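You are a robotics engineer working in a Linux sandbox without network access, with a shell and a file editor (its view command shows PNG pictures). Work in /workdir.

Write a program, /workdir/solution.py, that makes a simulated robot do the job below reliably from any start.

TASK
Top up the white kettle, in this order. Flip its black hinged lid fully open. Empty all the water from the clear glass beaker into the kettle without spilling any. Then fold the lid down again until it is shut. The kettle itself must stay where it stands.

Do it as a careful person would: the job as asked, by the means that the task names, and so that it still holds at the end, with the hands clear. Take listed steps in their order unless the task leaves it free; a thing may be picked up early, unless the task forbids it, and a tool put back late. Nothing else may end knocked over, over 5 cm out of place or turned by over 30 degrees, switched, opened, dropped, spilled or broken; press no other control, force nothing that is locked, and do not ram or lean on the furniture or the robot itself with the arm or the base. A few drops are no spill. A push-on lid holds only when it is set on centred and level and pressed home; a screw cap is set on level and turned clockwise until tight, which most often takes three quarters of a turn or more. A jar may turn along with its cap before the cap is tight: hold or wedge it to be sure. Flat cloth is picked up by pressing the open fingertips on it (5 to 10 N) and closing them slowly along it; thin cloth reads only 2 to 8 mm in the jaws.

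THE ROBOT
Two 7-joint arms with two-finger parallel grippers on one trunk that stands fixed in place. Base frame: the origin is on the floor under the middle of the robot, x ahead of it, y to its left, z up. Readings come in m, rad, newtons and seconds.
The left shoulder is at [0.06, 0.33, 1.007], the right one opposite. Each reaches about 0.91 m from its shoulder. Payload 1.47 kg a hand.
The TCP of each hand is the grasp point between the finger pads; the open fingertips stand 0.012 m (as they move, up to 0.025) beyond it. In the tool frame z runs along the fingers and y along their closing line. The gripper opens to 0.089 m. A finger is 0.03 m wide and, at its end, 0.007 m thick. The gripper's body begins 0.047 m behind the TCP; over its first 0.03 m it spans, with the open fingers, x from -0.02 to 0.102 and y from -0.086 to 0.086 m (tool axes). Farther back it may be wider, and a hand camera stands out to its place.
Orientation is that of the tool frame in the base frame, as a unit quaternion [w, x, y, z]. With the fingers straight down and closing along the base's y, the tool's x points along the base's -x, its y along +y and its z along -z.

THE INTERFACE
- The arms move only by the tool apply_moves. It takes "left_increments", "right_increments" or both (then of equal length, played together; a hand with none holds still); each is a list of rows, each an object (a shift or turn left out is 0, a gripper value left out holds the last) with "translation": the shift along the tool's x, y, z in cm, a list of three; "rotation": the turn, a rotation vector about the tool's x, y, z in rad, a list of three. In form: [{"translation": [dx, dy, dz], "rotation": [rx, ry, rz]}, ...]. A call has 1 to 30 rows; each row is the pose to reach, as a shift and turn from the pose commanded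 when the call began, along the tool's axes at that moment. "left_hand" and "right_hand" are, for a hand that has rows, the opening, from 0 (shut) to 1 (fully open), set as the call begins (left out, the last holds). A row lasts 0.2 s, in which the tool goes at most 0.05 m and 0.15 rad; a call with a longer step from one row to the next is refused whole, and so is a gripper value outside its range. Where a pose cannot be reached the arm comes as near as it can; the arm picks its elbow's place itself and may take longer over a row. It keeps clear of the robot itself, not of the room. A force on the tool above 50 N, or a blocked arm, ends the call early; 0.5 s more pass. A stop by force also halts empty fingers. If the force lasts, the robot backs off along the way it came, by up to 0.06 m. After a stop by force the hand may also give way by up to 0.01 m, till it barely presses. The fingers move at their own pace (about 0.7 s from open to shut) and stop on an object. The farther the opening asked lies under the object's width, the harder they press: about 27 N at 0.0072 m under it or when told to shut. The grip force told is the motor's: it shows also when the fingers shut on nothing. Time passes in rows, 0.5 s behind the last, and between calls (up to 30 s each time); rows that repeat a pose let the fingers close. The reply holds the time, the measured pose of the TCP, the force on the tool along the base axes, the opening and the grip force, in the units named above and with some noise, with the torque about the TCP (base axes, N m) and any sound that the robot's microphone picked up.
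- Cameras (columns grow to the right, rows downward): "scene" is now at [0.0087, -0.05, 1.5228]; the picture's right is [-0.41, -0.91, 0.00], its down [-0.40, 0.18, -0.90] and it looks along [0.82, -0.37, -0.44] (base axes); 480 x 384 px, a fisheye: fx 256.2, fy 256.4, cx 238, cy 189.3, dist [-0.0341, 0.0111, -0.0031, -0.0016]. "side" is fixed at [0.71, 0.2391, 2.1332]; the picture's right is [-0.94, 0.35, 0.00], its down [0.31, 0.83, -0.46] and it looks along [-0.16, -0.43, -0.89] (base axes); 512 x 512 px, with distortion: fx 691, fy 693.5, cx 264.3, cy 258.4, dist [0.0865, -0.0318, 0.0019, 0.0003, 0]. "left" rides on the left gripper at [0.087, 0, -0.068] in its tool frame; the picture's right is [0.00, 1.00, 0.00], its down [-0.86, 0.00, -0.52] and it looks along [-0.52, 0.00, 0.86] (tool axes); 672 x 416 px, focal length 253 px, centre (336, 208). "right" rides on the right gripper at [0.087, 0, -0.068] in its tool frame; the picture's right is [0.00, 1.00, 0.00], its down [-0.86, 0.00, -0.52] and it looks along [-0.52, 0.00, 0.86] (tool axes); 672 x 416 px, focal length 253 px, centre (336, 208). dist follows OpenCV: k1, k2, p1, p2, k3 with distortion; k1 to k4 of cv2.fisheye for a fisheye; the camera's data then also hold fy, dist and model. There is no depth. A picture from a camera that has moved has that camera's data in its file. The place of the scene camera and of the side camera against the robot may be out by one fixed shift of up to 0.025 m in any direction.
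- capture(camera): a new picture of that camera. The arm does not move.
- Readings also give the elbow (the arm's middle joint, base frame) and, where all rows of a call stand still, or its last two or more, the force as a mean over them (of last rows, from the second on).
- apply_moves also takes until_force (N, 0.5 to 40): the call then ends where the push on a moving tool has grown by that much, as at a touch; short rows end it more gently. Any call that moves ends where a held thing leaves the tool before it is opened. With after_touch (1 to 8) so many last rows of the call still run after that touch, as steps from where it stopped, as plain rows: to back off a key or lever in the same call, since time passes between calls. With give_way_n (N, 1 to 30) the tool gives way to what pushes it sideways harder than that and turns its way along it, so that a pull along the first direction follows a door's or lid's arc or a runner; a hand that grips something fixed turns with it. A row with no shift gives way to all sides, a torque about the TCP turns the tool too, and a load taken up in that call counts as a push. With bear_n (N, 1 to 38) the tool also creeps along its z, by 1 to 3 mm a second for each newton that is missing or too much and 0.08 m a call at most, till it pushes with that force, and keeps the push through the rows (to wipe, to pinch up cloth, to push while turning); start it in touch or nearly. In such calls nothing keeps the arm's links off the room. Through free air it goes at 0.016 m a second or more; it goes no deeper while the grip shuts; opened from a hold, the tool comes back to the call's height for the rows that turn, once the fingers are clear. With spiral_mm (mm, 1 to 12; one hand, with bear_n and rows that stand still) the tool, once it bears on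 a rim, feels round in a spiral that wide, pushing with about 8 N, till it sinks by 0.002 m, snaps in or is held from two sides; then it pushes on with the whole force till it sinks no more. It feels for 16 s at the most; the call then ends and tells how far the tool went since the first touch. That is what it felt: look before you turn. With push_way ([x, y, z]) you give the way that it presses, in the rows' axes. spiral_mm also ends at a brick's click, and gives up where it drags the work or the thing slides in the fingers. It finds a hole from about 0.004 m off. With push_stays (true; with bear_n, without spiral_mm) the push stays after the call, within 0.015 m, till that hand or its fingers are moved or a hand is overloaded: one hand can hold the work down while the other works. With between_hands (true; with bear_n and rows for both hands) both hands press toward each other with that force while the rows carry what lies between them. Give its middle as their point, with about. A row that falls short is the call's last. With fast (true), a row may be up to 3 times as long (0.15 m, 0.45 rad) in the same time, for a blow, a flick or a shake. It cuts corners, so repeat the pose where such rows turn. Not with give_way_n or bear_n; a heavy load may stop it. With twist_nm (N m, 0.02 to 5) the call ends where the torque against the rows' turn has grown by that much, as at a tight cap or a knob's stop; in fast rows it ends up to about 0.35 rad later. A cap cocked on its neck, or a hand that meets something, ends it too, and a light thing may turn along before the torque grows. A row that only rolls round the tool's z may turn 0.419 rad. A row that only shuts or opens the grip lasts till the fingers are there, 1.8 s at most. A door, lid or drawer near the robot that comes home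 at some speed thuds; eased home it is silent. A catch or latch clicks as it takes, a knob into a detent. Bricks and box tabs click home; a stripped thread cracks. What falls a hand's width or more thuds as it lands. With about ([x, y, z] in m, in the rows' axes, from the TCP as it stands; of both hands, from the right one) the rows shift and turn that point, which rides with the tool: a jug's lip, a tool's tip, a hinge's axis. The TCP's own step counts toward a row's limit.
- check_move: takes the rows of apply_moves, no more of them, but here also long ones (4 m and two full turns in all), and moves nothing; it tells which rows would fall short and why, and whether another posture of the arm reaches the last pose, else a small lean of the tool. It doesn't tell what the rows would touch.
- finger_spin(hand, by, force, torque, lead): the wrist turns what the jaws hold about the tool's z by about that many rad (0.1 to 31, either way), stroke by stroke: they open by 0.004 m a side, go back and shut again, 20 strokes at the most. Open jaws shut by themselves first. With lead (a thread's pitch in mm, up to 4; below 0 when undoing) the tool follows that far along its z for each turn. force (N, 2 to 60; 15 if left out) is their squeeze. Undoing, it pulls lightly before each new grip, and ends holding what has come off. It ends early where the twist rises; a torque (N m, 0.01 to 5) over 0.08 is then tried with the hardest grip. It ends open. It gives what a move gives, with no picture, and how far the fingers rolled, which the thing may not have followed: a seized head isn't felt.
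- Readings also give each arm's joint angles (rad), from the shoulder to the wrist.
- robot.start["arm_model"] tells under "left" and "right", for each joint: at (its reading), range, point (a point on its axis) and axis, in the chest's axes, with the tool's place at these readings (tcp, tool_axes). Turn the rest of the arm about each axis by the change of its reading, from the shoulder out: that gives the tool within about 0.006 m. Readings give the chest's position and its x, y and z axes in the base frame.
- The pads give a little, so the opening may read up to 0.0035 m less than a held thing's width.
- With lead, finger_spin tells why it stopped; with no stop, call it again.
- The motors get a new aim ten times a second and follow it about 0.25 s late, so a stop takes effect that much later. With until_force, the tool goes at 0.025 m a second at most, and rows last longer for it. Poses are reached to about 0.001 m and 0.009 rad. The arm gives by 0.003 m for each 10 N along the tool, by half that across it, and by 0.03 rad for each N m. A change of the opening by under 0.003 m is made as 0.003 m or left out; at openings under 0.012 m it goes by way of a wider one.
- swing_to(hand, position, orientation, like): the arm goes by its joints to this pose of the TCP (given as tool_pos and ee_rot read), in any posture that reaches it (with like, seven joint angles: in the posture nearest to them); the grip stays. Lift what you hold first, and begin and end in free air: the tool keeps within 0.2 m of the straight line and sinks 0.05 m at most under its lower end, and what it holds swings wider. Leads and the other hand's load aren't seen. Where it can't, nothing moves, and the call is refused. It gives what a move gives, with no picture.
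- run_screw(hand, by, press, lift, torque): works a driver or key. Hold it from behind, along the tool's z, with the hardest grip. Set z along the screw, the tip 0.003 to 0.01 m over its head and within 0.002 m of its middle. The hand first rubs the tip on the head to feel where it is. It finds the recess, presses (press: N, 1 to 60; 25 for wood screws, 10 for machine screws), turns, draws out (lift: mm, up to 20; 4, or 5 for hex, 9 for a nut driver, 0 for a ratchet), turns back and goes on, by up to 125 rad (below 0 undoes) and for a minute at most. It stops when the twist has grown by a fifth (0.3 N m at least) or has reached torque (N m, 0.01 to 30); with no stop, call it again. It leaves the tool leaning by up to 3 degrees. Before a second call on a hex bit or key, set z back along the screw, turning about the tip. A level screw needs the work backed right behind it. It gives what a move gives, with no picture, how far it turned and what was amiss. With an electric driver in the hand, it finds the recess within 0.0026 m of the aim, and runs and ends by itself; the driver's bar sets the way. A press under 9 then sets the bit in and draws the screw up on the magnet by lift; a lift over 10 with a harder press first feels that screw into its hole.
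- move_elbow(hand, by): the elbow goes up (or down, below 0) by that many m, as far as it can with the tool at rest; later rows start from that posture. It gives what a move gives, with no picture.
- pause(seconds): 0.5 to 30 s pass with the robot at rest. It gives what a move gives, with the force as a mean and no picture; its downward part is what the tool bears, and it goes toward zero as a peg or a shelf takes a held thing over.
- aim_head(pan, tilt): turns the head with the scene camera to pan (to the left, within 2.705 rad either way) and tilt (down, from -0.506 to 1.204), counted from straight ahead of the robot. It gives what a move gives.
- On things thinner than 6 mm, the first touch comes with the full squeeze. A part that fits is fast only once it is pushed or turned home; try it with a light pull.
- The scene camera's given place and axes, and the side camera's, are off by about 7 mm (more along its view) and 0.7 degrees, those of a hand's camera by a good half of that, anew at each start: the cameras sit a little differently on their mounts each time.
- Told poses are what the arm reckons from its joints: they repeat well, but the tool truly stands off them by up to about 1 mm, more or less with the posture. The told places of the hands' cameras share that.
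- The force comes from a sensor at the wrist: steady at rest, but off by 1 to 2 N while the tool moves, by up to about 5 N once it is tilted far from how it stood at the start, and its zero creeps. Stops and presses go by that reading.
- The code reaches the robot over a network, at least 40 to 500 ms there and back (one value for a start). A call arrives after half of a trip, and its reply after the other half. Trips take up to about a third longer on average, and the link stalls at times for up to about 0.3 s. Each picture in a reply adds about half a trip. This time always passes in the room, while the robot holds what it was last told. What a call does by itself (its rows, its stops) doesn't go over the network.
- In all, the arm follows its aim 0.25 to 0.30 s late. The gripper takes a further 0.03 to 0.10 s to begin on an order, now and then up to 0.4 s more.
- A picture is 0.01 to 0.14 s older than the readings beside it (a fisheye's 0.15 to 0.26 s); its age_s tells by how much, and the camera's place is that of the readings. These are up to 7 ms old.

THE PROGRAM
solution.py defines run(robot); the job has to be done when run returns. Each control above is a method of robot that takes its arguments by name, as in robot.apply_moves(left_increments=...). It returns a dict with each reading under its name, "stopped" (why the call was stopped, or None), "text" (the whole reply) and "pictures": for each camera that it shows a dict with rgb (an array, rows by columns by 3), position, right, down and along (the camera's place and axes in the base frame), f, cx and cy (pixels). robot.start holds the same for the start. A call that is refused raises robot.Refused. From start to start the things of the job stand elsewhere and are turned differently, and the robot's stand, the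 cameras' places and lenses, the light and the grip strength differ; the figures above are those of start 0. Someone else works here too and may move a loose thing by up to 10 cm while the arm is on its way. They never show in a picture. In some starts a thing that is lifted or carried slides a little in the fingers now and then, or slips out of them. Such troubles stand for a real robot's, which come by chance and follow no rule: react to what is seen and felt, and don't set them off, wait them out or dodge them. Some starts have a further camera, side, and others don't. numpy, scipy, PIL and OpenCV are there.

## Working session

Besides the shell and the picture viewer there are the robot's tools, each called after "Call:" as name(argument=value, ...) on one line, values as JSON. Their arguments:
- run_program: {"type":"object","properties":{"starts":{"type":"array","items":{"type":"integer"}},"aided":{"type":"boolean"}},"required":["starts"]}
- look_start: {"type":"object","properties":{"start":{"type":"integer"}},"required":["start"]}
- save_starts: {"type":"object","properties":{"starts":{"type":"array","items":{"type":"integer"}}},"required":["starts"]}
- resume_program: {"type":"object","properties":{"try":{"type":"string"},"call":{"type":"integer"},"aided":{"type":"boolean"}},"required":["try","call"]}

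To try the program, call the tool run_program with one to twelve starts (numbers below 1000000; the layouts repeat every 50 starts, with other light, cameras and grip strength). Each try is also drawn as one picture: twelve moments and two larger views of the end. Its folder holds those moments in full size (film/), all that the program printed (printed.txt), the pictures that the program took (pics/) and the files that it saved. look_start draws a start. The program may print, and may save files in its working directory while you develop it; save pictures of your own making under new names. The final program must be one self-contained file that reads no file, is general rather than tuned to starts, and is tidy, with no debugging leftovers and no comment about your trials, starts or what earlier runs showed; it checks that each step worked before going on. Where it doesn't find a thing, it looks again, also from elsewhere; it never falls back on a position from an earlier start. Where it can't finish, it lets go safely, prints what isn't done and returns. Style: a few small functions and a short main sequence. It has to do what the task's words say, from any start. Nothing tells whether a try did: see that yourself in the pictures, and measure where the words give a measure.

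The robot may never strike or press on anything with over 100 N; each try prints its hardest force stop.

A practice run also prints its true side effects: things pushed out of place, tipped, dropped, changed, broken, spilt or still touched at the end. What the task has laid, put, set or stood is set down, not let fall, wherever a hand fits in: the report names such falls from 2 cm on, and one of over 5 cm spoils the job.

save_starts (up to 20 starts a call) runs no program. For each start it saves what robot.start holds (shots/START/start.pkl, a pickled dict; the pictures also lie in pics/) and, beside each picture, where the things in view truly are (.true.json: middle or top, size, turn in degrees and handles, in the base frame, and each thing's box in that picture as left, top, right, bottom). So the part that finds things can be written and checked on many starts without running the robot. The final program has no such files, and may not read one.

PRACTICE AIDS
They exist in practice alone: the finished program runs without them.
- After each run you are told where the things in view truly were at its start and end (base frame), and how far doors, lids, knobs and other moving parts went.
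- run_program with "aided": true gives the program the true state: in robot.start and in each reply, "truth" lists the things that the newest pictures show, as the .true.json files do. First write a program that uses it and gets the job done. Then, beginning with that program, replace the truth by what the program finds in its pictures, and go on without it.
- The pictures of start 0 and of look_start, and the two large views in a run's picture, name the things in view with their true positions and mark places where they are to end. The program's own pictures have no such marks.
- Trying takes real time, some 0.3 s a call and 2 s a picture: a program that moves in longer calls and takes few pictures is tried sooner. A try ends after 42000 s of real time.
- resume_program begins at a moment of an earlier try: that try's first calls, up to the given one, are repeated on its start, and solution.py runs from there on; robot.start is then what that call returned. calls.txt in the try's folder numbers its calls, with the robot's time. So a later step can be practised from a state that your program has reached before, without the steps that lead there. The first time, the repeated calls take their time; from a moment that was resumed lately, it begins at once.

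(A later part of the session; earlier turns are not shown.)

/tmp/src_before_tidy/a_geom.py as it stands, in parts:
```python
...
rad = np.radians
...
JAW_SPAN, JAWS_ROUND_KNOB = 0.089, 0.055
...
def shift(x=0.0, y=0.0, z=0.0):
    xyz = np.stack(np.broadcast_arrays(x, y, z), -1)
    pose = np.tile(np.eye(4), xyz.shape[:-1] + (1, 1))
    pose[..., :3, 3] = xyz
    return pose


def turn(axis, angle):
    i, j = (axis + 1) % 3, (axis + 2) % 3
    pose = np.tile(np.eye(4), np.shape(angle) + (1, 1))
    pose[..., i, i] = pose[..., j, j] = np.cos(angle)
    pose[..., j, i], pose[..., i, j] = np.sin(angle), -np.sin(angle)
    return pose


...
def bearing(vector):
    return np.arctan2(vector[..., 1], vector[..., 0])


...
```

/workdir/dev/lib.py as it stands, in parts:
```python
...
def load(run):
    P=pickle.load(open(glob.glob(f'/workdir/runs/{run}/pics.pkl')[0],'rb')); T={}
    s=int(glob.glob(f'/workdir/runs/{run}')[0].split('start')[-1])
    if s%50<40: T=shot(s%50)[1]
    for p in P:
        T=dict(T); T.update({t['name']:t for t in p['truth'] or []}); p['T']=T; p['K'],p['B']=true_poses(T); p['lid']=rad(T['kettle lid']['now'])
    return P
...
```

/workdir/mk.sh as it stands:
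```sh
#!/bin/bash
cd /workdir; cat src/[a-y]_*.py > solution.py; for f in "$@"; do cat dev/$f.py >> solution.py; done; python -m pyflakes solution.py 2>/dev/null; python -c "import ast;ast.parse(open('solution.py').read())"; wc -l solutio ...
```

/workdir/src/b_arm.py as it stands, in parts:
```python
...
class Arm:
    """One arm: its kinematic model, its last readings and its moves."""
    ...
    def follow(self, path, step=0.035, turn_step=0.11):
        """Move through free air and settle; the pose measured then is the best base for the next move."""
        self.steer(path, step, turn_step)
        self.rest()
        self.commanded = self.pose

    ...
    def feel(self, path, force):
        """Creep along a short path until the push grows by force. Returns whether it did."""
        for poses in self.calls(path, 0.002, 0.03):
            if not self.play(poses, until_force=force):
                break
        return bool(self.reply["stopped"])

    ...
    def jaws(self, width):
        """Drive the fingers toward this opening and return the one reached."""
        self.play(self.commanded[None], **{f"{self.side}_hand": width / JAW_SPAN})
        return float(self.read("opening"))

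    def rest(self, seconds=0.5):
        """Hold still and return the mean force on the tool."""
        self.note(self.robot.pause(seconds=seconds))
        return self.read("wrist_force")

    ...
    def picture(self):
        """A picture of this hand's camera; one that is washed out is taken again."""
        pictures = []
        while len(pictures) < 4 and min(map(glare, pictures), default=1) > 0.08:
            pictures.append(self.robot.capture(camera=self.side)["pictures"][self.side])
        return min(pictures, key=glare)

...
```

Call:
run_program(starts=[40,41,42,43,44,45,46,47,48,49], aided=false)

```text
start 40: the program ran to its end; ended at 331 s after 198 calls; force stops 0; side effects: none; picture: runs/037_start40/film.png
truly, at the start (base frame, m): kettle lid middle [0.699, 0.217, 1.099], turned to -0.0 degrees (shut 0.0, open 82.0); glass beaker middle [0.546, -0.108, 0.946], turned 172.0 degrees; kettle middle [0.7, 0.189, 0.998], turned -86.0 degrees
truly, at the end (base frame, m): kettle lid middle [0.7, 0.216, 1.099], turned to -0.0 degrees (shut 0.0, open 82.0); glass beaker middle [0.547, -0.107, 0.946], turned 173.0 degrees; kettle middle [0.702, 0.188, 0.998], turned -86.0 degrees
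truly, parts that move: kettle lid turns from 0 (shut) to 82 (open) degrees: -0 at the start, -0 to 82 on the way, -0 at the end; kettle switch turns from 0 (shut) to 14 (open) degrees: -0 at the start, -0 to -0 on the way, 0 at the end; capsule press lever turns from -50 (shut) to 0 (open) degrees: -50 at the start, -50 to -50 on the way, -50 at the end; compounding scale tare key slides from 0 (shut) to 2 (open) mm: -0 at the start, -0 to -0 on the way, -0 at the end; capsule press plate slides from -100 (shut) to 2 (open) mm: -96 at the start, -96 to -96 on the way, -96 at the end; capsule caps slides from 0 (shut) to 6 (open) mm: 0 at the start, 0 to 0 on the way, 0 at the end
Poured about 90 ml.
All steps are through.

start 41: the program ran to its end; ended at 333 s after 187 calls; force stops 0; side effects: none; picture: runs/037_start41/film.png
truly, at the start (base frame, m): kettle lid middle [0.511, 0.165, 1.099], turned to -0.0 degrees (shut 0.0, open 82.0); glass beaker middle [0.68, -0.172, 0.946], turned -38.0 degrees; kettle middle [0.511, 0.193, 0.998], turned 92.0 degrees
truly, at the end (base frame, m): kettle lid middle [0.511, 0.166, 1.099], turned to -0.0 degrees (shut 0.0, open 82.0); glass beaker middle [0.681, -0.176, 0.946], turned -14.0 degrees; kettle middle [0.511, 0.194, 0.998], turned 92.0 degrees
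truly, parts that move: kettle lid turns from 0 (shut) to 82 (open) degrees: -0 at the start, -0 to 82 on the way, -0 at the end; kettle switch turns from 0 (shut) to 14 (open) degrees: -0 at the start, -0 to -0 on the way, 0 at the end; compounding scale tare key slides from 0 (shut) to 2 (open) mm: -0 at the start, -0 to -0 on the way, -0 at the end; tube crimper front jaw slides from -40 (shut) to 1 (open) mm: -33.2 at the start, -33.2 to -33.2 on the way, -33.2 at the end
empty_beaker: the right arm stopped short (stopped in row 7 (right hand): the held thing left the tool; the commanded pose is now the measured one)
Poured about 70 ml.
All steps are through.

start 42: the program ran to its end; ended at 504 s after 278 calls; force stops 0; side effects: none; picture: runs/037_start42/film.png
truly, at the start (base frame, m): kettle lid middle [0.627, -0.039, 1.099], turned to -0.0 degrees (shut 0.0, open 82.0); glass beaker middle [0.576, -0.407, 0.946], turned 98.0 degrees; kettle middle [0.603, -0.024, 0.998], turned 151.0 degrees
truly, at the end (base frame, m): kettle lid middle [0.63, -0.037, 1.099], turned to -0.0 degrees (shut 0.0, open 82.0); glass beaker middle [0.598, -0.42, 0.946], turned 108.0 degrees; kettle middle [0.606, -0.023, 0.998], turned 151.0 degrees
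truly, parts that move: kettle lid turns from 0 (shut) to 82 (open) degrees: -0 at the start, -0 to 82 on the way, -0 at the end; kettle switch turns from 0 (shut) to 14 (open) degrees: -0 at the start, -0 to -0 on the way, 0 at the end; compounding scale tare key slides from 0 (shut) to 2 (open) mm: -0 at the start, -0 to -0 on the way, -0 at the end
empty_beaker: the right arm stopped short (stopped in row 11 (right hand): the held thing left the tool; the commanded pose is now the measured one)
empty_beaker: the right arm stopped short (stopped in row 7 (right hand): the held thing left the tool; the commanded pose is now the measured one)
Poured about 110 ml.
All steps are through.

start 43: the program ran to its end; ended at 281 s after 163 calls; force stops 0; side effects: none; picture: runs/037_start43/film.png
truly, at the start (base frame, m): kettle lid middle [0.576, 0.227, 1.099], turned to -0.0 degrees (shut 0.0, open 82.0); glass beaker middle [0.536, -0.356, 0.946], turned 77.0 degrees; kettle middle [0.58, 0.254, 0.998], turned 82.0 degrees
truly, at the end (base frame, m): kettle lid middle [0.578, 0.23, 1.099], turned to -0.0 degrees (shut 0.0, open 82.0); glass beaker middle [0.536, -0.356, 0.946], turned 77.0 degrees; kettle middle [0.584, 0.257, 0.998], turned 80.0 degrees
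truly, parts that move: kettle lid turns from 0 (shut) to 82 (open) degrees: -0 at the start, -0 to 82 on the way, -0 at the end; kettle switch turns from 0 (shut) to 14 (open) degrees: -0 at the start, -0 to -0 on the way, 0 at the end; capsule caps slides from 0 (shut) to 6 (open) mm: 0 at the start, 0 to 0 on the way, 0 at the end
Poured about 120 ml.
All steps are through.

start 44: the program ran to its end; ended at 523 s after 290 calls; force stops 0; side effects: none; picture: runs/037_start44/film.png
truly, at the start (base frame, m): kettle lid middle [0.702, -0.017, 1.099], turned to -0.0 degrees (shut 0.0, open 82.0); glass beaker middle [0.632, -0.265, 0.946], turned 163.0 degrees; kettle middle [0.709, -0.044, 0.998], turned -75.0 degrees
truly, at the end (base frame, m): kettle lid middle [0.703, -0.017, 1.099], turned to -0.0 degrees (shut 0.0, open 82.0); glass beaker middle [0.663, -0.29, 0.946], turned 166.0 degrees; kettle middle [0.71, -0.044, 0.998], turned -74.0 degrees
truly, parts that move: kettle lid turns from 0 (shut) to 82 (open) degrees: -0 at the start, -0 to 82 on the way, -0 at the end; kettle switch turns from 0 (shut) to 14 (open) degrees: -0 at the start, -0 to -0 on the way, 0 at the end; compounding scale tare key slides from 0 (shut) to 2 (open) mm: -0 at the start, -0 to -0 on the way, -0 at the end
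empty_beaker: the left arm stopped short (stopped in row 7 (left hand): the held thing left the tool; the commanded pose is now the measured one)
empty_beaker: the left arm stopped short (stopped in row 9 (left hand): the held thing left the tool; the commanded pose is now the measured one)
Poured about 120 ml.
All steps are through.

start 45: the program ran to its end; ended at 332 s after 156 calls; force stops 0; side effects: none; picture: runs/037_start45/film.png
truly, at the start (base frame, m): kettle lid middle [0.613, -0.081, 1.099], turned to -0.0 degrees (shut 0.0, open 82.0); glass beaker middle [0.505, -0.382, 0.946], turned 121.0 degrees; kettle middle [0.608, -0.054, 0.998], turned 101.0 degrees
truly, at the end (base frame, m): kettle lid middle [0.612, -0.078, 1.099], turned to -0.0 degrees (shut 0.0, open 82.0); glass beaker middle [0.505, -0.382, 0.946], turned 123.0 degrees; kettle middle [0.607, -0.05, 0.998], turned 100.0 degrees
truly, parts that move: kettle lid turns from 0 (shut) to 82 (open) degrees: -0 at the start, -0 to 82 on the way, -0 at the end; kettle switch turns from 0 (shut) to 14 (open) degrees: -0 at the start, -0 to -0 on the way, 0 at the end; compounding scale tare key slides from 0 (shut) to 2 (open) mm: -0 at the start, -0 to -0 on the way, -0 at the end
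Poured about 130 ml.
All steps are through.

start 46: the program ran to its end; ended at 384 s after 213 calls; force stops 0; side effects: none; picture: runs/037_start46/film.png
truly, at the start (base frame, m): kettle lid middle [0.532, 0.23, 1.099], turned to -0.0 degrees (shut 0.0, open 82.0); glass beaker middle [0.536, -0.021, 0.946], turned 89.0 degrees; kettle middle [0.549, 0.252, 0.998], turned 52.0 degrees
truly, at the end (base frame, m): kettle lid middle [0.538, 0.234, 1.099], turned to -0.0 degrees (shut 0.0, open 82.0); glass beaker middle [0.537, -0.022, 0.946], turned 85.0 degrees; kettle middle [0.556, 0.256, 0.998], turned 52.0 degrees
truly, parts that move: kettle lid turns from 0 (shut) to 82 (open) degrees: -0 at the start, -0 to 82 on the way, -0 at the end; kettle switch turns from 0 (shut) to 14 (open) degrees: -0 at the start, -0 to -0 on the way, 0 at the end; capsule caps slides from 0 (shut) to 6 (open) mm: 0 at the start, 0 to 0 on the way, 0 at the end; compounding scale tare key slides from 0 (shut) to 2 (open) mm: -0 at the start, -0 to -0 on the way, -0 at the end
Poured about 70 ml.
All steps are through.

start 47: the program ran to its end; ended at 381 s after 223 calls; force stops 0; side effects: none; picture: runs/037_start47/film.png
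truly, at the start (base frame, m): kettle lid middle [0.624, 0.223, 1.099], turned to -0.0 degrees (shut 0.0, open 82.0); glass beaker middle [0.707, -0.016, 0.946], turned 11.0 degrees; kettle middle [0.613, 0.197, 0.998], turned -113.0 degrees
truly, at the end (base frame, m): kettle lid middle [0.628, 0.223, 1.099], turned to -0.0 degrees (shut 0.0, open 82.0); glass beaker middle [0.707, -0.015, 0.946], turned 11.0 degrees; kettle middle [0.616, 0.197, 0.998], turned -114.0 degrees
truly, parts that move: kettle lid turns from 0 (shut) to 82 (open) degrees: -0 at the start, -0 to 82 on the way, -0 at the end; kettle switch turns from 0 (shut) to 14 (open) degrees: -0 at the start, -0 to -0 on the way, 0 at the end; compounding scale tare key slides from 0 (shut) to 2 (open) mm: -0 at the start, -0 to -0 on the way, -0 at the end
Poured about 130 ml.
All steps are through.

start 48: the program ran to its end; ended at 304 s after 163 calls; force stops 0; side effects: none; picture: runs/037_start48/film.png
truly, at the start (base frame, m): kettle lid middle [0.565, 0.323, 1.099], turned to -0.0 degrees (shut 0.0, open 82.0); glass beaker middle [0.546, -0.115, 0.946], turned 15.0 degrees; kettle middle [0.593, 0.328, 0.998], turned 11.0 degrees
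truly, at the end (base frame, m): kettle lid middle [0.565, 0.323, 1.099], turned to -0.0 degrees (shut 0.0, open 82.0); glass beaker middle [0.545, -0.116, 0.946], turned 16.0 degrees; kettle middle [0.593, 0.327, 0.998], turned 10.0 degrees
truly, parts that move: kettle lid turns from 0 (shut) to 82 (open) degrees: -0 at the start, -0 to 82 on the way, -0 at the end; kettle switch turns from 0 (shut) to 14 (open) degrees: -0 at the start, -0 to -0 on the way, 0 at the end; capsule caps slides from 0 (shut) to 6 (open) mm: 0 at the start, 0 to 0 on the way, 0 at the end
Poured about 130 ml.
All steps are through.

start 49: the program ran to its end; ended at 312 s after 164 calls; force stops 0; side effects: none; picture: runs/037_start49/film.png
truly, at the start (base frame, m): kettle lid middle [0.579, 0.304, 1.099], turned to -0.0 degrees (shut 0.0, open 82.0); glass beaker middle [0.617, -0.334, 0.946], turned -35.0 degrees; kettle middle [0.607, 0.297, 0.998], turned -13.0 degrees
truly, at the end (base frame, m): kettle lid middle [0.583, 0.306, 1.099], turned to -0.0 degrees (shut 0.0, open 82.0); glass beaker middle [0.61, -0.341, 0.946], turned -36.0 degrees; kettle middle [0.61, 0.298, 0.998], turned -14.0 degrees
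truly, parts that move: kettle lid turns from 0 (shut) to 82 (open) degrees: -0 at the start, -0 to 82 on the way, -0 at the end; kettle switch turns from 0 (shut) to 14 (open) degrees: -0 at the start, -0 to -0 on the way, 0 at the end
Poured about 50 ml.
All steps are through.
```

```bash
cd /workdir; cp solution.py dev/solution_037.py; ls runs/037_start44 runs/037_start44/pics | head -80; for s in 41 42 44; do echo == $s; grep -n -B5 -A8 "left the tool" runs/037_start$s/calls.txt | cut -c1-260; done
```

```text
runs/037_start44:
calls.txt
film
film.png
pics
printed.txt
solution.py

runs/037_start44/pics:
000_left.json
000_left.png
000_right.json
000_right.png
000_scene.json
000_scene.png
000_side.json
000_side.png
011_left.json
011_left.png
013_left.json
013_left.png
015_left.json
015_left.png
016_left.json
016_left.png
017_left.json
017_left.png
018_left.json
018_left.png
022_right.json
022_right.png
024_right.json
024_right.png
027_right.json
027_right.png
032_right.json
032_right.png
036_right.json
036_right.png
041_right.json
041_right.png
045_right.json
045_right.png
050_right.json
050_right.png
133_right.json
133_right.png
164_right.json
164_right.png
168_right.json
168_right.png
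172_right.json
172_right.png
175_right.json
175_right.png
181_left.json
181_left.png
201_right.json
201_right.png
205_right.json
205_right.png
209_right.json
209_right.png
212_right.json
212_right.png
218_left.json
218_left.png
219_left.json
219_left.png
220_left.json
220_left.png
221_left.json
221_left.png
241_right.json
241_right.png
244_right.json
244_right.png
248_right.json
248_right.png
251_right.json
== 41
== 42
== 44
```

View /workdir/runs/037_start44/film.png

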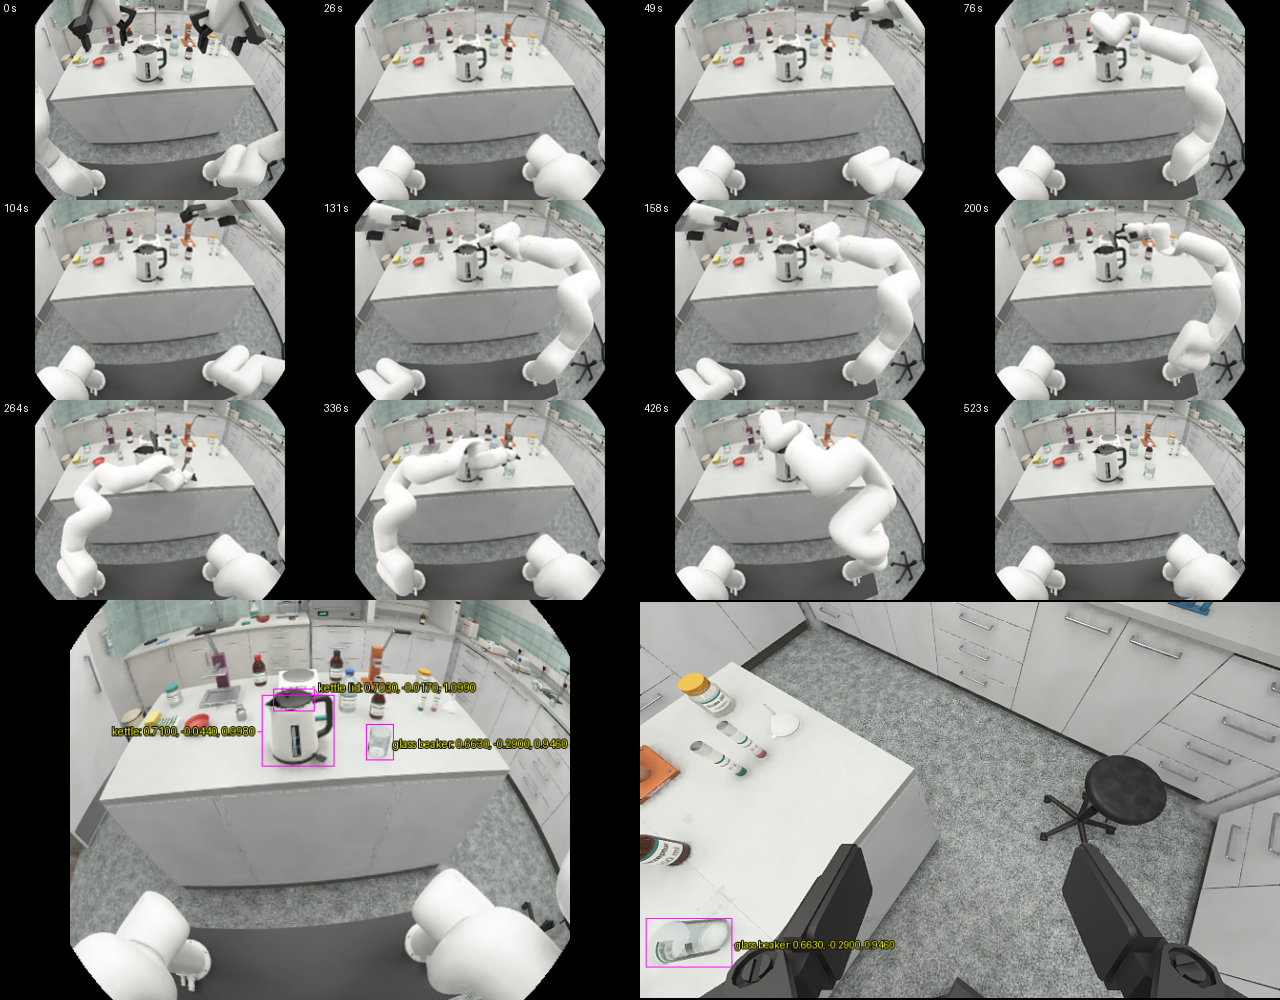

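```bash
cd /workdir; ls runs/037_start44/pics/*.png | xargs -n1 basename | tr '\n' ' '; echo; sed -n '150,290p' runs/037_start44/calls.txt | cut -c1-150; python - <<'E'
import cv2,numpy as np
d='/workdir/runs/037_start44/pics/'
ims=[cv2.imread(d+n+'_right.png') for n in ('172','175','209','212','248','251')]
cv2.imwrite('/workdir/v/s44.png',np.vstack([np.hstack(ims[i:i+2]) for i in (0,2,4)]))
E
```

```text
000_left.png 000_right.png 000_scene.png 000_side.png 011_left.png 013_left.png 015_left.png 016_left.png 017_left.png 018_left.png 022_right.png 024_right.png 027_right.png 032_right.png 036_right.png 041_right.png 045_right.png 050_right.png 133_right.png 164_right.png 168_right.png 172_right.png 175_right.png 181_left.png 201_right.png 205_right.png 209_right.png 212_right.png 218_left.png 219_left.png 220_left.png 221_left.png 241_right.png 244_right.png 248_right.png 251_right.png 256_right.png 262_right.png 266_right.png 269_right.png 289_right.png 295_right.png 298_right.png 303_right.png 328_right.png 331_right.png 
150 259.5 s pause
151 259.7 s capture
152 262.5 s apply_moves
153 263.7 s pause
154 264.8 s apply_moves
155 266.9 s apply_moves
156 268.1 s pause
157 269.3 s pause
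158 270.4 s apply_moves
159 274.1 s apply_moves
160 275.2 s pause
161 276.3 s apply_moves
162 277.5 s pause
163 278.5 s apply_moves
164 279.4 s apply_moves
165 283.0 s swing_to
166 285.6 s swing_to
167 288.5 s apply_moves
168 289.7 s pause
169 289.8 s capture
170 293.1 s apply_moves
171 294.3 s pause
172 294.4 s capture
173 296.7 s swing_to
174 298.9 s apply_moves
175 300.0 s pause
176 300.2 s capture
177 303.4 s apply_moves
178 304.6 s pause
179 304.8 s capture
180 317.5 s swing_to
181 320.3 s swing_to
182 325.6 s apply_moves
183 326.8 s pause
184 327.0 s capture
185 327.3 s capture
186 327.6 s capture
187 327.8 s capture
188 330.7 s apply_moves
189 331.8 s pause
190 333.2 s apply_moves
191 335.8 s apply_moves
192 336.9 s pause
193 338.1 s pause
194 339.2 s apply_moves
195 342.5 s apply_moves
196 343.7 s pause
197 344.6 s apply_moves
198 345.8 s pause
199 346.7 s apply_moves
200 347.6 s apply_moves
201 350.1 s swing_to
202 352.6 s swing_to
203 355.6 s apply_moves
204 356.7 s pause
205 356.9 s capture
206 360.3 s apply_moves
207 361.5 s pause
208 361.7 s capture
209 364.0 s swing_to
210 366.1 s apply_moves
211 367.2 s pause
212 367.4 s capture
213 370.6 s apply_moves
214 371.8 s pause
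215 372.0 s capture
216 384.3 s swing_to
217 387.8 s apply_moves
218 389.0 s pause
219 389.1 s capture
220 392.0 s apply_moves
221 393.2 s pause
222 394.5 s apply_moves
223 398.4 s apply_moves
224 399.6 s pause
225 399.8 s capture
226 404.7 s apply_moves
227 405.9 s pause
228 406.1 s capture
229 408.9 s apply_moves
230 410.0 s pause
231 410.2 s capture
232 411.9 s apply_moves
233 413.1 s pause
234 414.8 s pause
235 418.6 s apply_moves
236 421.8 s pause
237 426.3 s apply_moves
238 427.5 s pause
239 429.2 s pause
240 430.3 s pause
241 436.0 s apply_moves
242 437.2 s pause
243 438.9 s apply_moves
244 440.1 s pause
245 445.3 s apply_moves
246 446.6 s apply_moves
247 449.3 s apply_moves
248 450.4 s pause
249 450.6 s capture
250 454.4 s apply_moves
251 455.6 s pause
252 457.6 s swing_to
253 460.5 s apply_moves
254 461.7 s pause
255 461.9 s capture
256 465.9 s apply_moves
257 467.2 s pause
258 467.4 s capture
259 473.6 s swing_to
260 477.8 s apply_moves
261 478.9 s pause
262 479.1 s capture
263 480.8 s apply_moves
264 482.9 s apply_moves
265 484.1 s pause
266 485.2 s pause
267 486.5 s apply_moves
268 491.2 s apply_moves
269 492.1 s apply_moves
270 493.0 s apply_moves
271 493.9 s apply_moves
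272 494.9 s apply_moves
273 495.8 s apply_moves
274 496.6 s apply_moves
275 497.6 s apply_moves
276 498.9 s apply_moves
277 500.1 s apply_moves
278 502.1 s apply_moves
279 503.3 s pause
280 506.8 s apply_moves
281 508.0 s pause
282 509.3 s apply_moves
283 511.2 s swing_to
284 514.1 s apply_moves
285 515.3 s pause
286 515.5 s capture
287 518.7 s apply_moves
288 519.9 s pause
289 520.1 s capture
290 523.1 s swing_to
```

View /workdir/v/s44.png

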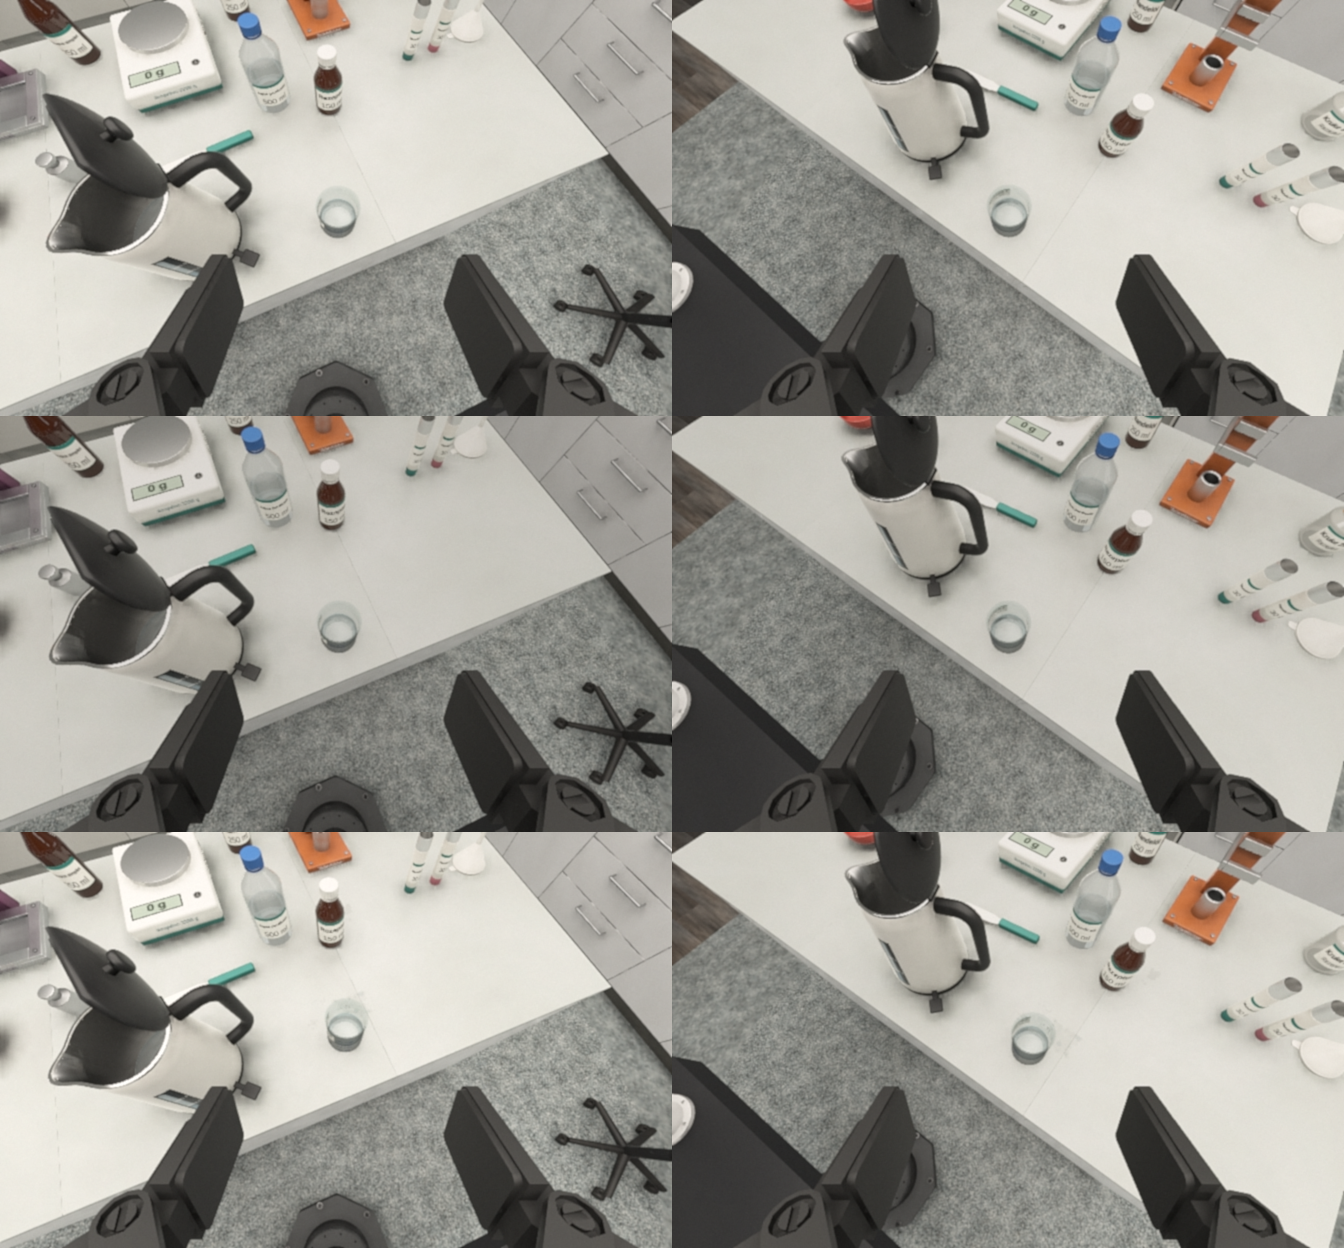

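```bash
cd /workdir; python - <<'E'
import cv2,numpy as np
d='/workdir/runs/037_start44/pics/'
def st(im):
    g=im.astype(np.float32); m=np.percentile(g,70,axis=(0,1)); return np.uint8(np.clip((g/m-0.8)*1000,0,255))
a=cv2.imread(d+'251_right.png')[90:290,290:560]; b=cv2.imread(d+'256_right.png'); c=cv2.imread(d+'289_right.png'); e=cv2.imread(d+'212_right.png')[90:290,290:560]
a=cv2.resize(st(a),(672,498),interpolation=cv2.INTER_CUBIC); e=cv2.resize(st(e),(672,498),interpolation=cv2.INTER_CUBIC)
cv2.imwrite('/workdir/v/s44b.png',np.vstack([np.hstack([e,a]),np.hstack([b,c])]))
E
```

```text
(no output)
```

View /workdir/v/s44b.png

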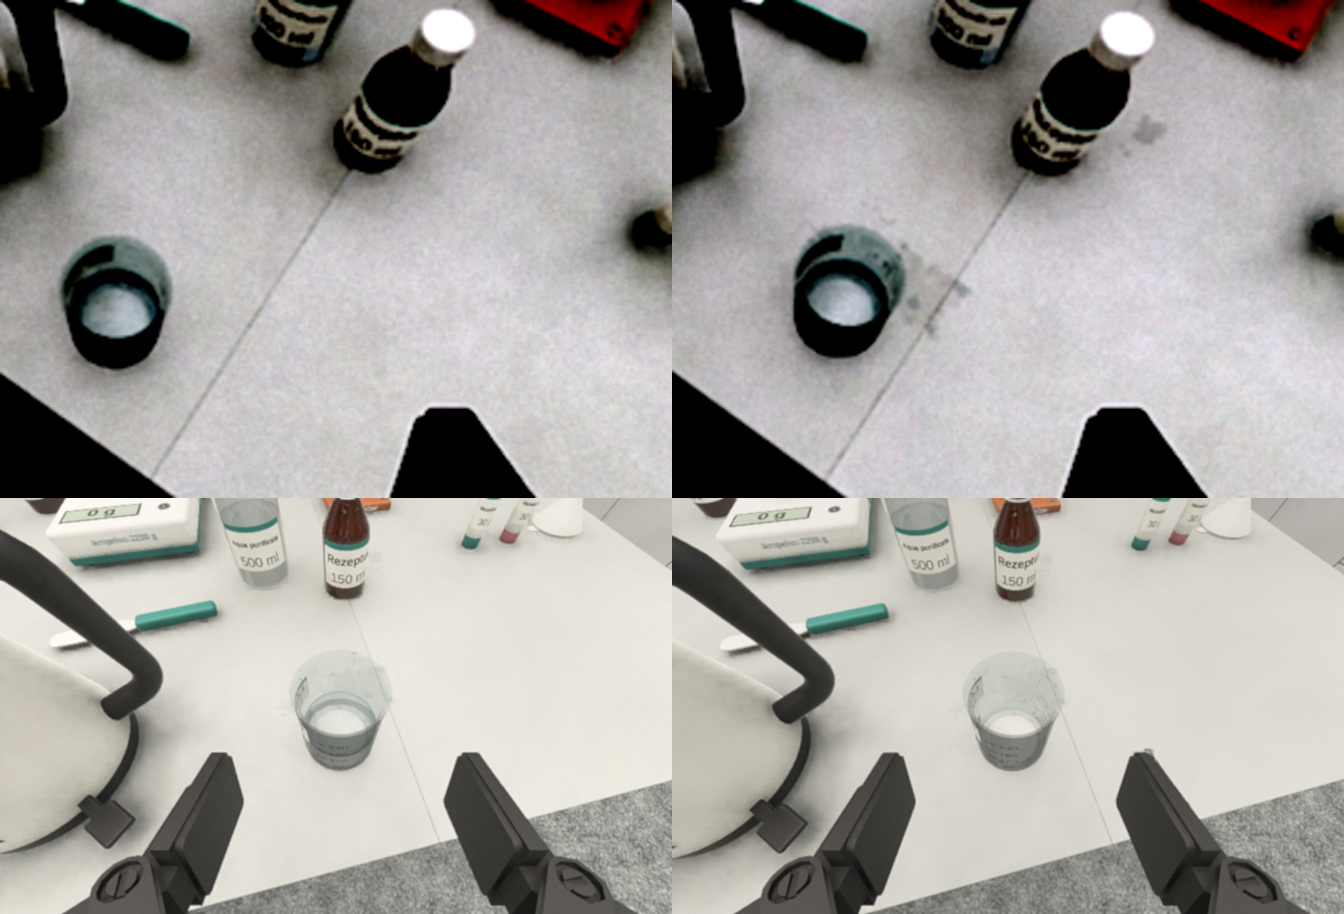

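```bash
cd /workdir; cat dev/trace.py; for r in runs/*/; do if grep -q "left the tool" $r/printed.txt 2>/dev/null; then echo "$r $(grep -c 'empty_beaker.*left the tool' $r/printed.txt)"; fi; done; for n in 028 029 030 031 032 033 036 037; do for r in runs/${n}_*; do echo -n "$(basename $r):$(grep -c pickle $r/solution.py) "; done; echo; done; ls runs | sed 's/.*start//' | sort -n | uniq | tr '\n' ' '
```

```text
import pickle
PICS=[]; _T={}
np.set_printoptions(precision=3,suppress=True,linewidth=200)
def _wrap(o,name,f):
    g=getattr(o,name) if not isinstance(o,dict) else o[name]
    def w(*a,**k):
        r=g(*a,**k); f(r,*a,**k); return r
    w.__name__=name
    o.__setitem__(name,w) if isinstance(o,dict) else setattr(o,name,w)
def _pic(r,arm):
    PICS.append(dict(r,cam=arm.side,opening=float(arm.read('opening')),tag='%d'%len(PICS),offset=arm.camera_offset,time=arm.reply['time_s'])); pickle.dump(PICS,open('pics.pkl','wb'))
_wrap(Arm,'picture',_pic)
def _play(r,arm,poses,**k):
    m=np.linalg.norm(arm.pose[:3,3]-poses[-1,:3,3]); _T.setdefault('f',[]).append(arm.read('wrist_force')); _T.setdefault('p',[]).append(arm.pose[:3,3])
    if (not r and not ('until_force' in k and arm.reply['stopped'])) or (m>0.009 and r and len(poses)>1): print('  !',arm.side,'%.0fs miss %.1f'%(arm.reply['time_s'],m*1000),arm.reply['stopped'],[arm.reply[x] for x in arm.reply if 'reach' in x],arm.read('wrist_force'))
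    if _T.get('watch') and 'truth' in arm.reply:
        T={t['name']:t for t in arm.robot.capture(camera='scene')['truth']}; _T['w'].append((T.get('kettle lid',{}).get('now'),T.get('kettle',{}).get('centre'),T.get('kettle',{}).get('yaw')))
    if arm.reply.get('heard') not in (None,'click'): print('  heard',arm.reply['heard'],'%.0fs'%arm.reply['time_s'])
_wrap(Arm,'play',_play)
_s=Arm.strain
def _strain(arm,way,limit,travel):
    _T['f']=[]; _T['p']=[]; _T['w']=[]; _T['watch']=limit<5; p=arm.pose[:3,3]; r=_s(arm,way,limit,travel); _T['watch']=False; F=arm.idle_force-np.array(_T['f'])
    print('  strain',arm.side[0],limit,'click' if arm.clicked else '','went %.0f:'%((arm.pose[:3,3]-p)@way*1000),' '.join('%.1f'%z if limit<5 else '%.0f'%z for z in F@way),'side %.0f'%np.linalg.norm(np.cross(F[-1],way)),[w[0] for w in _T['w']] or '',((np.array(_T['p'])-p)@way*1000).round() if travel==0.013 else '')
    return r
Arm.strain=_strain
_k=lambda k:'(%.3f %.3f %.1f)'%(k[0,3],k[1,3],np.degrees(bearing(k[:3,0])))
G=globals()
_wrap(G,'fit_kettle',lambda r,v,n:print('  K%d %.2f %s lid %.1f'%(len(v),r[0],_k(r[1]),np.degrees(r[2]))))
_wrap(G,'fit_beaker',lambda r,v,n:print('  B%d %.2f'%(len(v),r[0]),r[1][:2,3]))
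_wrap(G,'fit_grip',lambda r,v,g,l:print('  slid',((g-r)[:3,3]*1000).round(),'(kept)' if r is l else ''))
_wrap(G,'cheapest',lambda r,p,w:print('  plan',w,np.round([x[0] for x in p],1),[x.side[0] if isinstance(x,Arm) else x.round(2).tolist() for x in r]))
_wrap(G,'attempt',lambda r,s,st,_:print(st.__name__,r,'%.0fs'%max(a.reply['time_s'] for a in s.arms),flush=True))

_r=Arm.rest
def _rest(arm,seconds=0.5):
    f=_r(arm,seconds); _T.setdefault('r',[]).append(f[2]); return f
Arm.rest=_rest
_wrap(HeldBeaker,'tip_out',lambda r,h:h.arm.picture())
_f=Arm.feel
def _feel(arm,path,force):
    if arm.holds_beaker():
        w=arm.rest(1)[2]; r=_f(arm,path,force); _T['empty']=w; return r
    return _f(arm,path,force)
Arm.feel=_feel
_j=Arm.jaws
def _jaws(arm,width):
    r=_j(arm,width)
    if 'empty' in _T: print('  beaker after %.2f N'%(arm.rest(1)[2]-_T.pop('empty')))
    return r
Arm.jaws=_jaws
runs/015_start29/ 0
runs/015_start32/ 0
runs/032_start82/ 1
runs/037_start41/ 1
runs/037_start42/ 2
runs/037_start44/ 2
028_start5:2 
029_start12:2 029_start17:2 029_start20:2 029_start32:2 029_start36:2 029_start5:2 029_start6:2 029_start8:2 
030_start12:0 
031_start12:2 031_start14:2 031_start16:2 031_start17:2 031_start19:2 031_start23:2 031_start24:2 031_start26:2 
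032_start31:2 032_start34:2 032_start35:2 032_start37:2 032_start38:2 032_start39:2 032_start79:2 032_start82:2 
033_start50:2 033_start51:2 033_start52:2 033_start53:2 033_start54:2 033_start57:2 033_start59:2 033_start60:2 033_start61:2 033_start63:2 
036_start58:2 036_start67:2 036_start68:2 036_start70:2 036_start72:2 036_start77:2 036_start78:2 036_start80:2 036_start83:2 036_start86:2 
037_start40:0 037_start41:0 037_start42:0 037_start43:0 037_start44:0 037_start45:0 037_start46:0 037_start47:0 037_start48:0 037_start49:0 
0 1 2 3 4 5 6 7 8 9 10 11 12 13 14 15 16 17 18 19 20 21 22 23 24 25 26 27 28 29 30 31 32 33 34 35 36 37 38 39 40 41 42 43 44 45 46 47 48 49 50 51 52 53 54 57 58 59 60 61 63 65 67 68 70 71 72 75 77 78 79 80 82 83 86 
```

```bash
cd /workdir; grep -n -B12 -A8 "left the tool" runs/032_start82/printed.txt | cut -c1-220 | head -70
```

```text
2-  B2 0.50 [ 0.609 -0.266]
3-survey True 54s
4-  plan turn the lid [0.1 0.7] [[3.28, 1.14, 1.27, 0.52], 'l']
5-  K1 0.43 (0.691 0.171 164.1) lid 0.1
6-  K3 0.31 (0.691 0.171 164.1) lid 1.2
7-  strain l 10  went 12: 1 5 7 8 10 -1 side 2 
8-  strain l 1.6  went 1: -0.2 0.8 2.8 side 0 
9-  K2 0.38 (0.693 0.169 164.0) lid 79.9
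10-open_lid True 103s
11-  B2 0.49 [ 0.608 -0.267]
12-  plan pour [6.4 6.4] [[-0.62, 0.39, 0.26, -0.04, 1.36, 0.14, -0.0, -0.05, -0.08, 0.09], 'r']
13-  B1 0.43 [ 0.609 -0.267]
14:  ! right 135s miss 173.6 stopped in row 8 (right hand): the held thing left the tool; the commanded pose is now the measured one [] [ 0.1 -0.1  0.1]
15:empty_beaker: the right arm stopped short (stopped in row 8 (right hand): the held thing left the tool; the commanded pose is now the measured one)
16-  K2 0.38 (0.693 0.170 164.1) lid 80.0
17-  B2 0.50 [ 0.62  -0.254]
18-  plan pour [6.5 6.6] [[-0.01, 0.52, 0.86, -0.1, 0.82, 0.15, -0.01, -0.09, -0.09, 0.0], 'l']
19-  B1 0.44 [ 0.621 -0.255]
20-  slid [-4. -0. -0.] 
21-  slid [-3.  0. -1.] 
22-  slid [-4. -0. -1.] 
23-  poured 1.20 N
```

```bash
cd /workdir; cat runs/037_start42/pics/$(ls runs/037_start42/pics | grep json | tail -1); cat > dev/endpics.py <<'E'
import cv2,numpy as np,glob,json,sys,os
# the close look before the last grasp and the one after the set-down of each try
rows=[]
for r in sorted(glob.glob(f'/workdir/runs/{sys.argv[1]}_*')):
    low=[]
    for j in sorted(glob.glob(r+'/pics/*.json')):
        if 'scene' in j or 'side' in j: continue
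        d=json.load(open(j))
        if d['position'][2]<1.175: low.append(j[:-4]+'png')
    pair=[]
    for p in low:
        im=cv2.imread(p); g=im[120:260,250:420].min(2)
        if (g<70).mean()<0.12: pair.append(im)
    ims=[]
    for im in pair[-2:]:
        g=im[110:320,216:456].astype(np.float32); m=np.percentile(g,75,axis=(0,1))
        ims.append(cv2.resize(np.uint8(np.clip((g/m-0.4)*380,0,255)),(320,280),interpolation=cv2.INTER_CUBIC))
    while len(ims)<2: ims.append(np.zeros((280,320,3),np.uint8))
    cv2.putText(ims[0],r.split('_')[-1]+' before',(4,16),0,0.55,(0,0,255),2); cv2.putText(ims[1],'after',(4,16),0,0.55,(0,0,255),2)
    rows.append(np.hstack(ims)); print(r,len(low),len(pair))
if len(rows)%2: rows.append(rows[0]*0)
cv2.imwrite('/workdir/v/end.png',np.vstack([np.hstack(rows[i:i+2]) for i in range(0,len(rows),2)]))
E
python dev/endpics.py 037
```

```text
{"position": [0.5815, -0.1139, 1.3797], "right": [0.8257, -0.564, 0.0008], "down": [-0.5364, -0.7858, -0.3079], "along": [0.1742, 0.2538, -0.9514], "f": 252.7, "cx": 336.0, "cy": 208.0, "age_s": 0.122}/workdir/runs/037_start40 2 2
/workdir/runs/037_start41 3 3
/workdir/runs/037_start42 4 4
/workdir/runs/037_start43 2 2
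/workdir/runs/037_start44 7 7
/workdir/runs/037_start45 2 2
/workdir/runs/037_start46 2 2
/workdir/runs/037_start47 2 2
/workdir/runs/037_start48 2 2
/workdir/runs/037_start49 5 5
```

View /workdir/v/end.png

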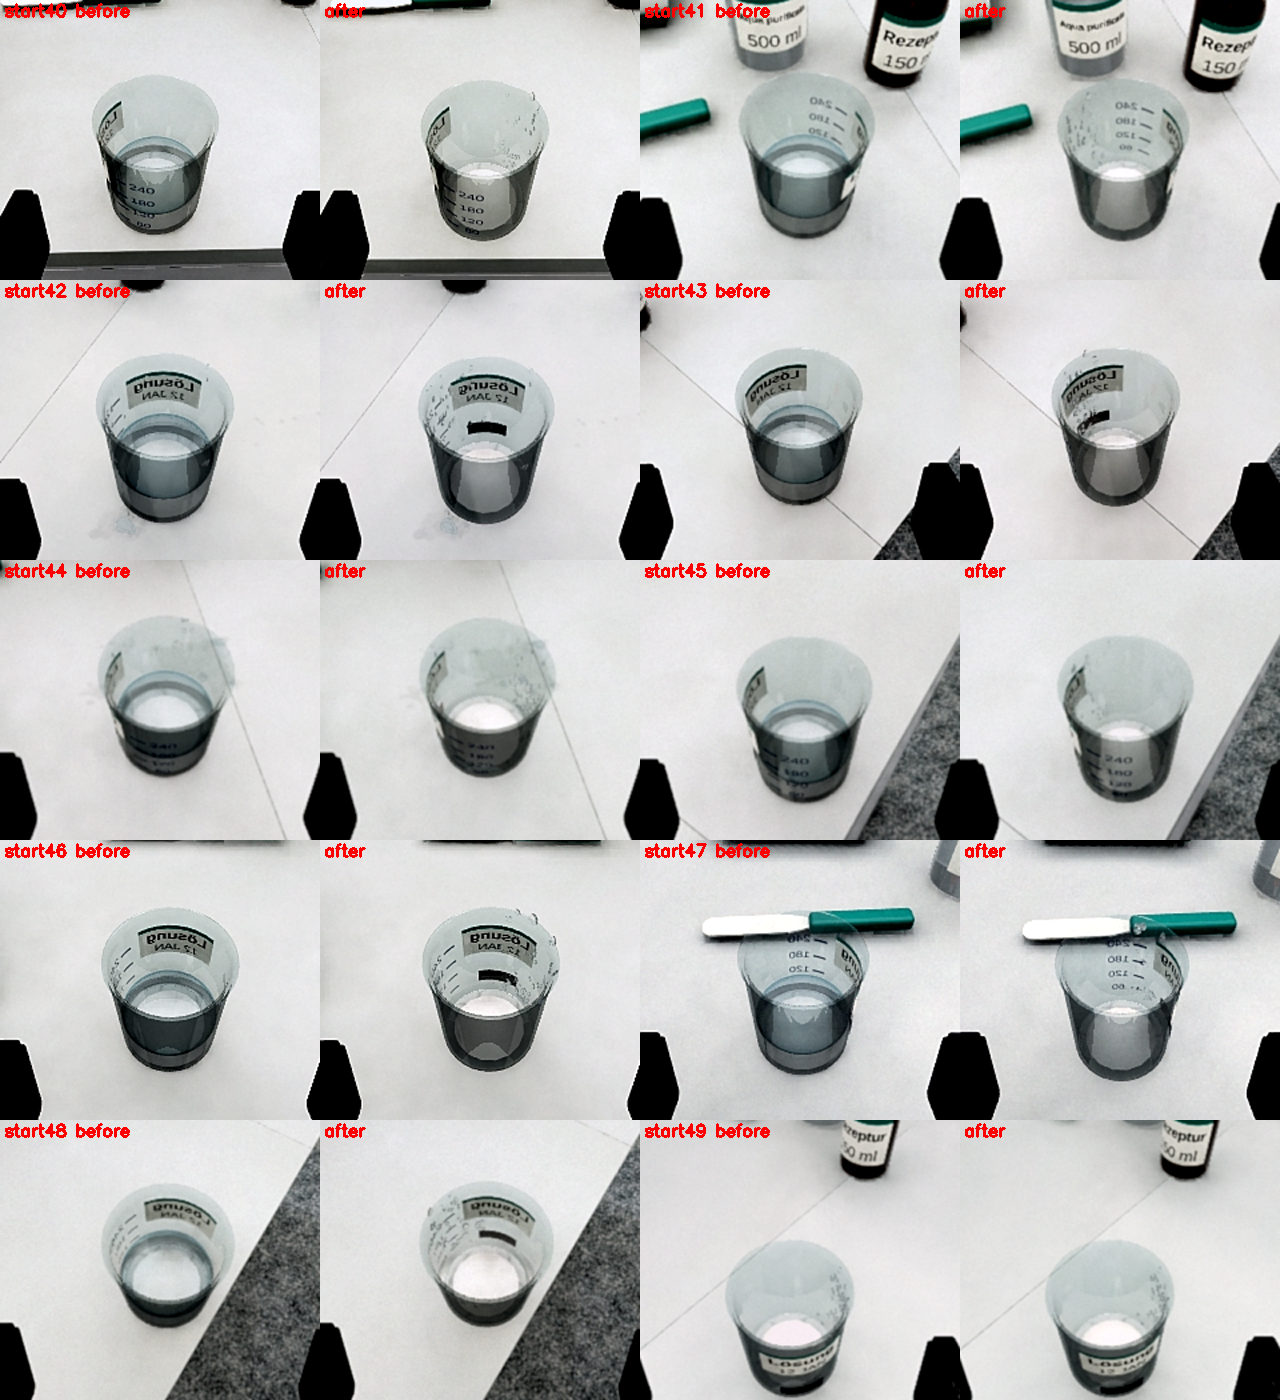

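```bash
cd /workdir; sed -n '84,125p' runs/037_start48/calls.txt; for j in runs/037_start48/pics/*_{left,right}.json; do echo $(basename $j) $(python -c "import json;print(json.load(open('$j'))['position'])"); done | sort | tail -14
```

```text
84 138.5 s pause
85 138.7 s capture
86 142.0 s apply_moves
87 143.2 s pause
88 143.4 s capture
89 156.6 s swing_to
90 160.3 s swing_to
91 164.0 s apply_moves
92 165.2 s pause
93 165.4 s capture
94 168.4 s apply_moves
95 169.6 s pause
96 170.9 s apply_moves
97 175.2 s apply_moves
98 176.5 s pause
99 176.7 s capture
100 182.9 s apply_moves
101 184.2 s pause
102 184.4 s capture
103 187.2 s apply_moves
104 188.4 s pause
105 188.7 s capture
106 190.3 s apply_moves
107 191.5 s pause
108 193.2 s pause
109 197.0 s apply_moves
110 200.2 s pause
111 204.1 s apply_moves
112 205.3 s pause
113 207.1 s pause
114 208.3 s pause
115 215.8 s apply_moves
116 217.0 s pause
117 218.9 s apply_moves
118 220.2 s pause
119 225.4 s apply_moves
120 226.6 s apply_moves
121 229.3 s apply_moves
122 230.6 s pause
123 230.8 s capture
124 234.7 s apply_moves
125 235.9 s pause
095_left.json [0.4826, 0.3659, 1.3799]
098_left.json [0.48, 0.2788, 1.3788]
104_right.json [0.4214, -0.1053, 1.3796]
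108_right.json [0.4696, -0.2152, 1.379]
115_left.json [0.5102, -0.0549, 1.1641]
122_left.json [0.5455, -0.1148, 1.3607]
125_left.json [0.5099, 0.2264, 1.3607]
129_left.json [0.5448, 0.2981, 1.2828]
150_left.json [0.5084, -0.0564, 1.1628]
156_left.json [0.4833, 0.364, 1.3805]
160_left.json [0.4813, 0.2784, 1.3795]
165_left.json [0.7255, 0.4665, 1.2242]
190_left.json [0.4846, 0.364, 1.3808]
193_left.json [0.4826, 0.2784, 1.3791]
```

```bash
cd /workdir; cat > dev/spilltest.py <<'E'


def run(robot):
    arm = Arm(robot, "left")
    hold = arm.commanded
    up = shift(z=0.12) @ hold
    arm.follow(up, 0.02)
    full = arm.rest(2)[Z]
    about = shift(*up[:3, 3]) @ turn(Z, bearing(up[:3, Z]))
    path = np.array([about @ turn(X, a) @ np.linalg.inv(about) @ up for a in np.linspace(0, rad(TILT), 12)])
    arm.follow(path, 0.02, 0.06)
    arm.rest(2); arm.picture()
    arm.follow(path[::-1], 0.02, 0.06)
    print("lighter by", arm.rest(2)[Z] - full)
    arm.follow(shift(y=-0.08) @ up, 0.02)
    arm.follow(shift(y=-0.08, z=0.03) @ hold, 0.02)
    arm.feel(shift(y=-0.08, z=-0.01) @ hold, 2)
    arm.jaws(JAW_SPAN)
    arm.follow(shift(z=0.04) @ arm.commanded @ shift(z=-0.085), 0.015)
    arm.picture()
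    arm.follow(shift(z=0.15) @ arm.commanded)
    arm.picture()
TILT = 68
E
./mk.sh spilltest
```

```text
1152 solution.py
10:54:03
```

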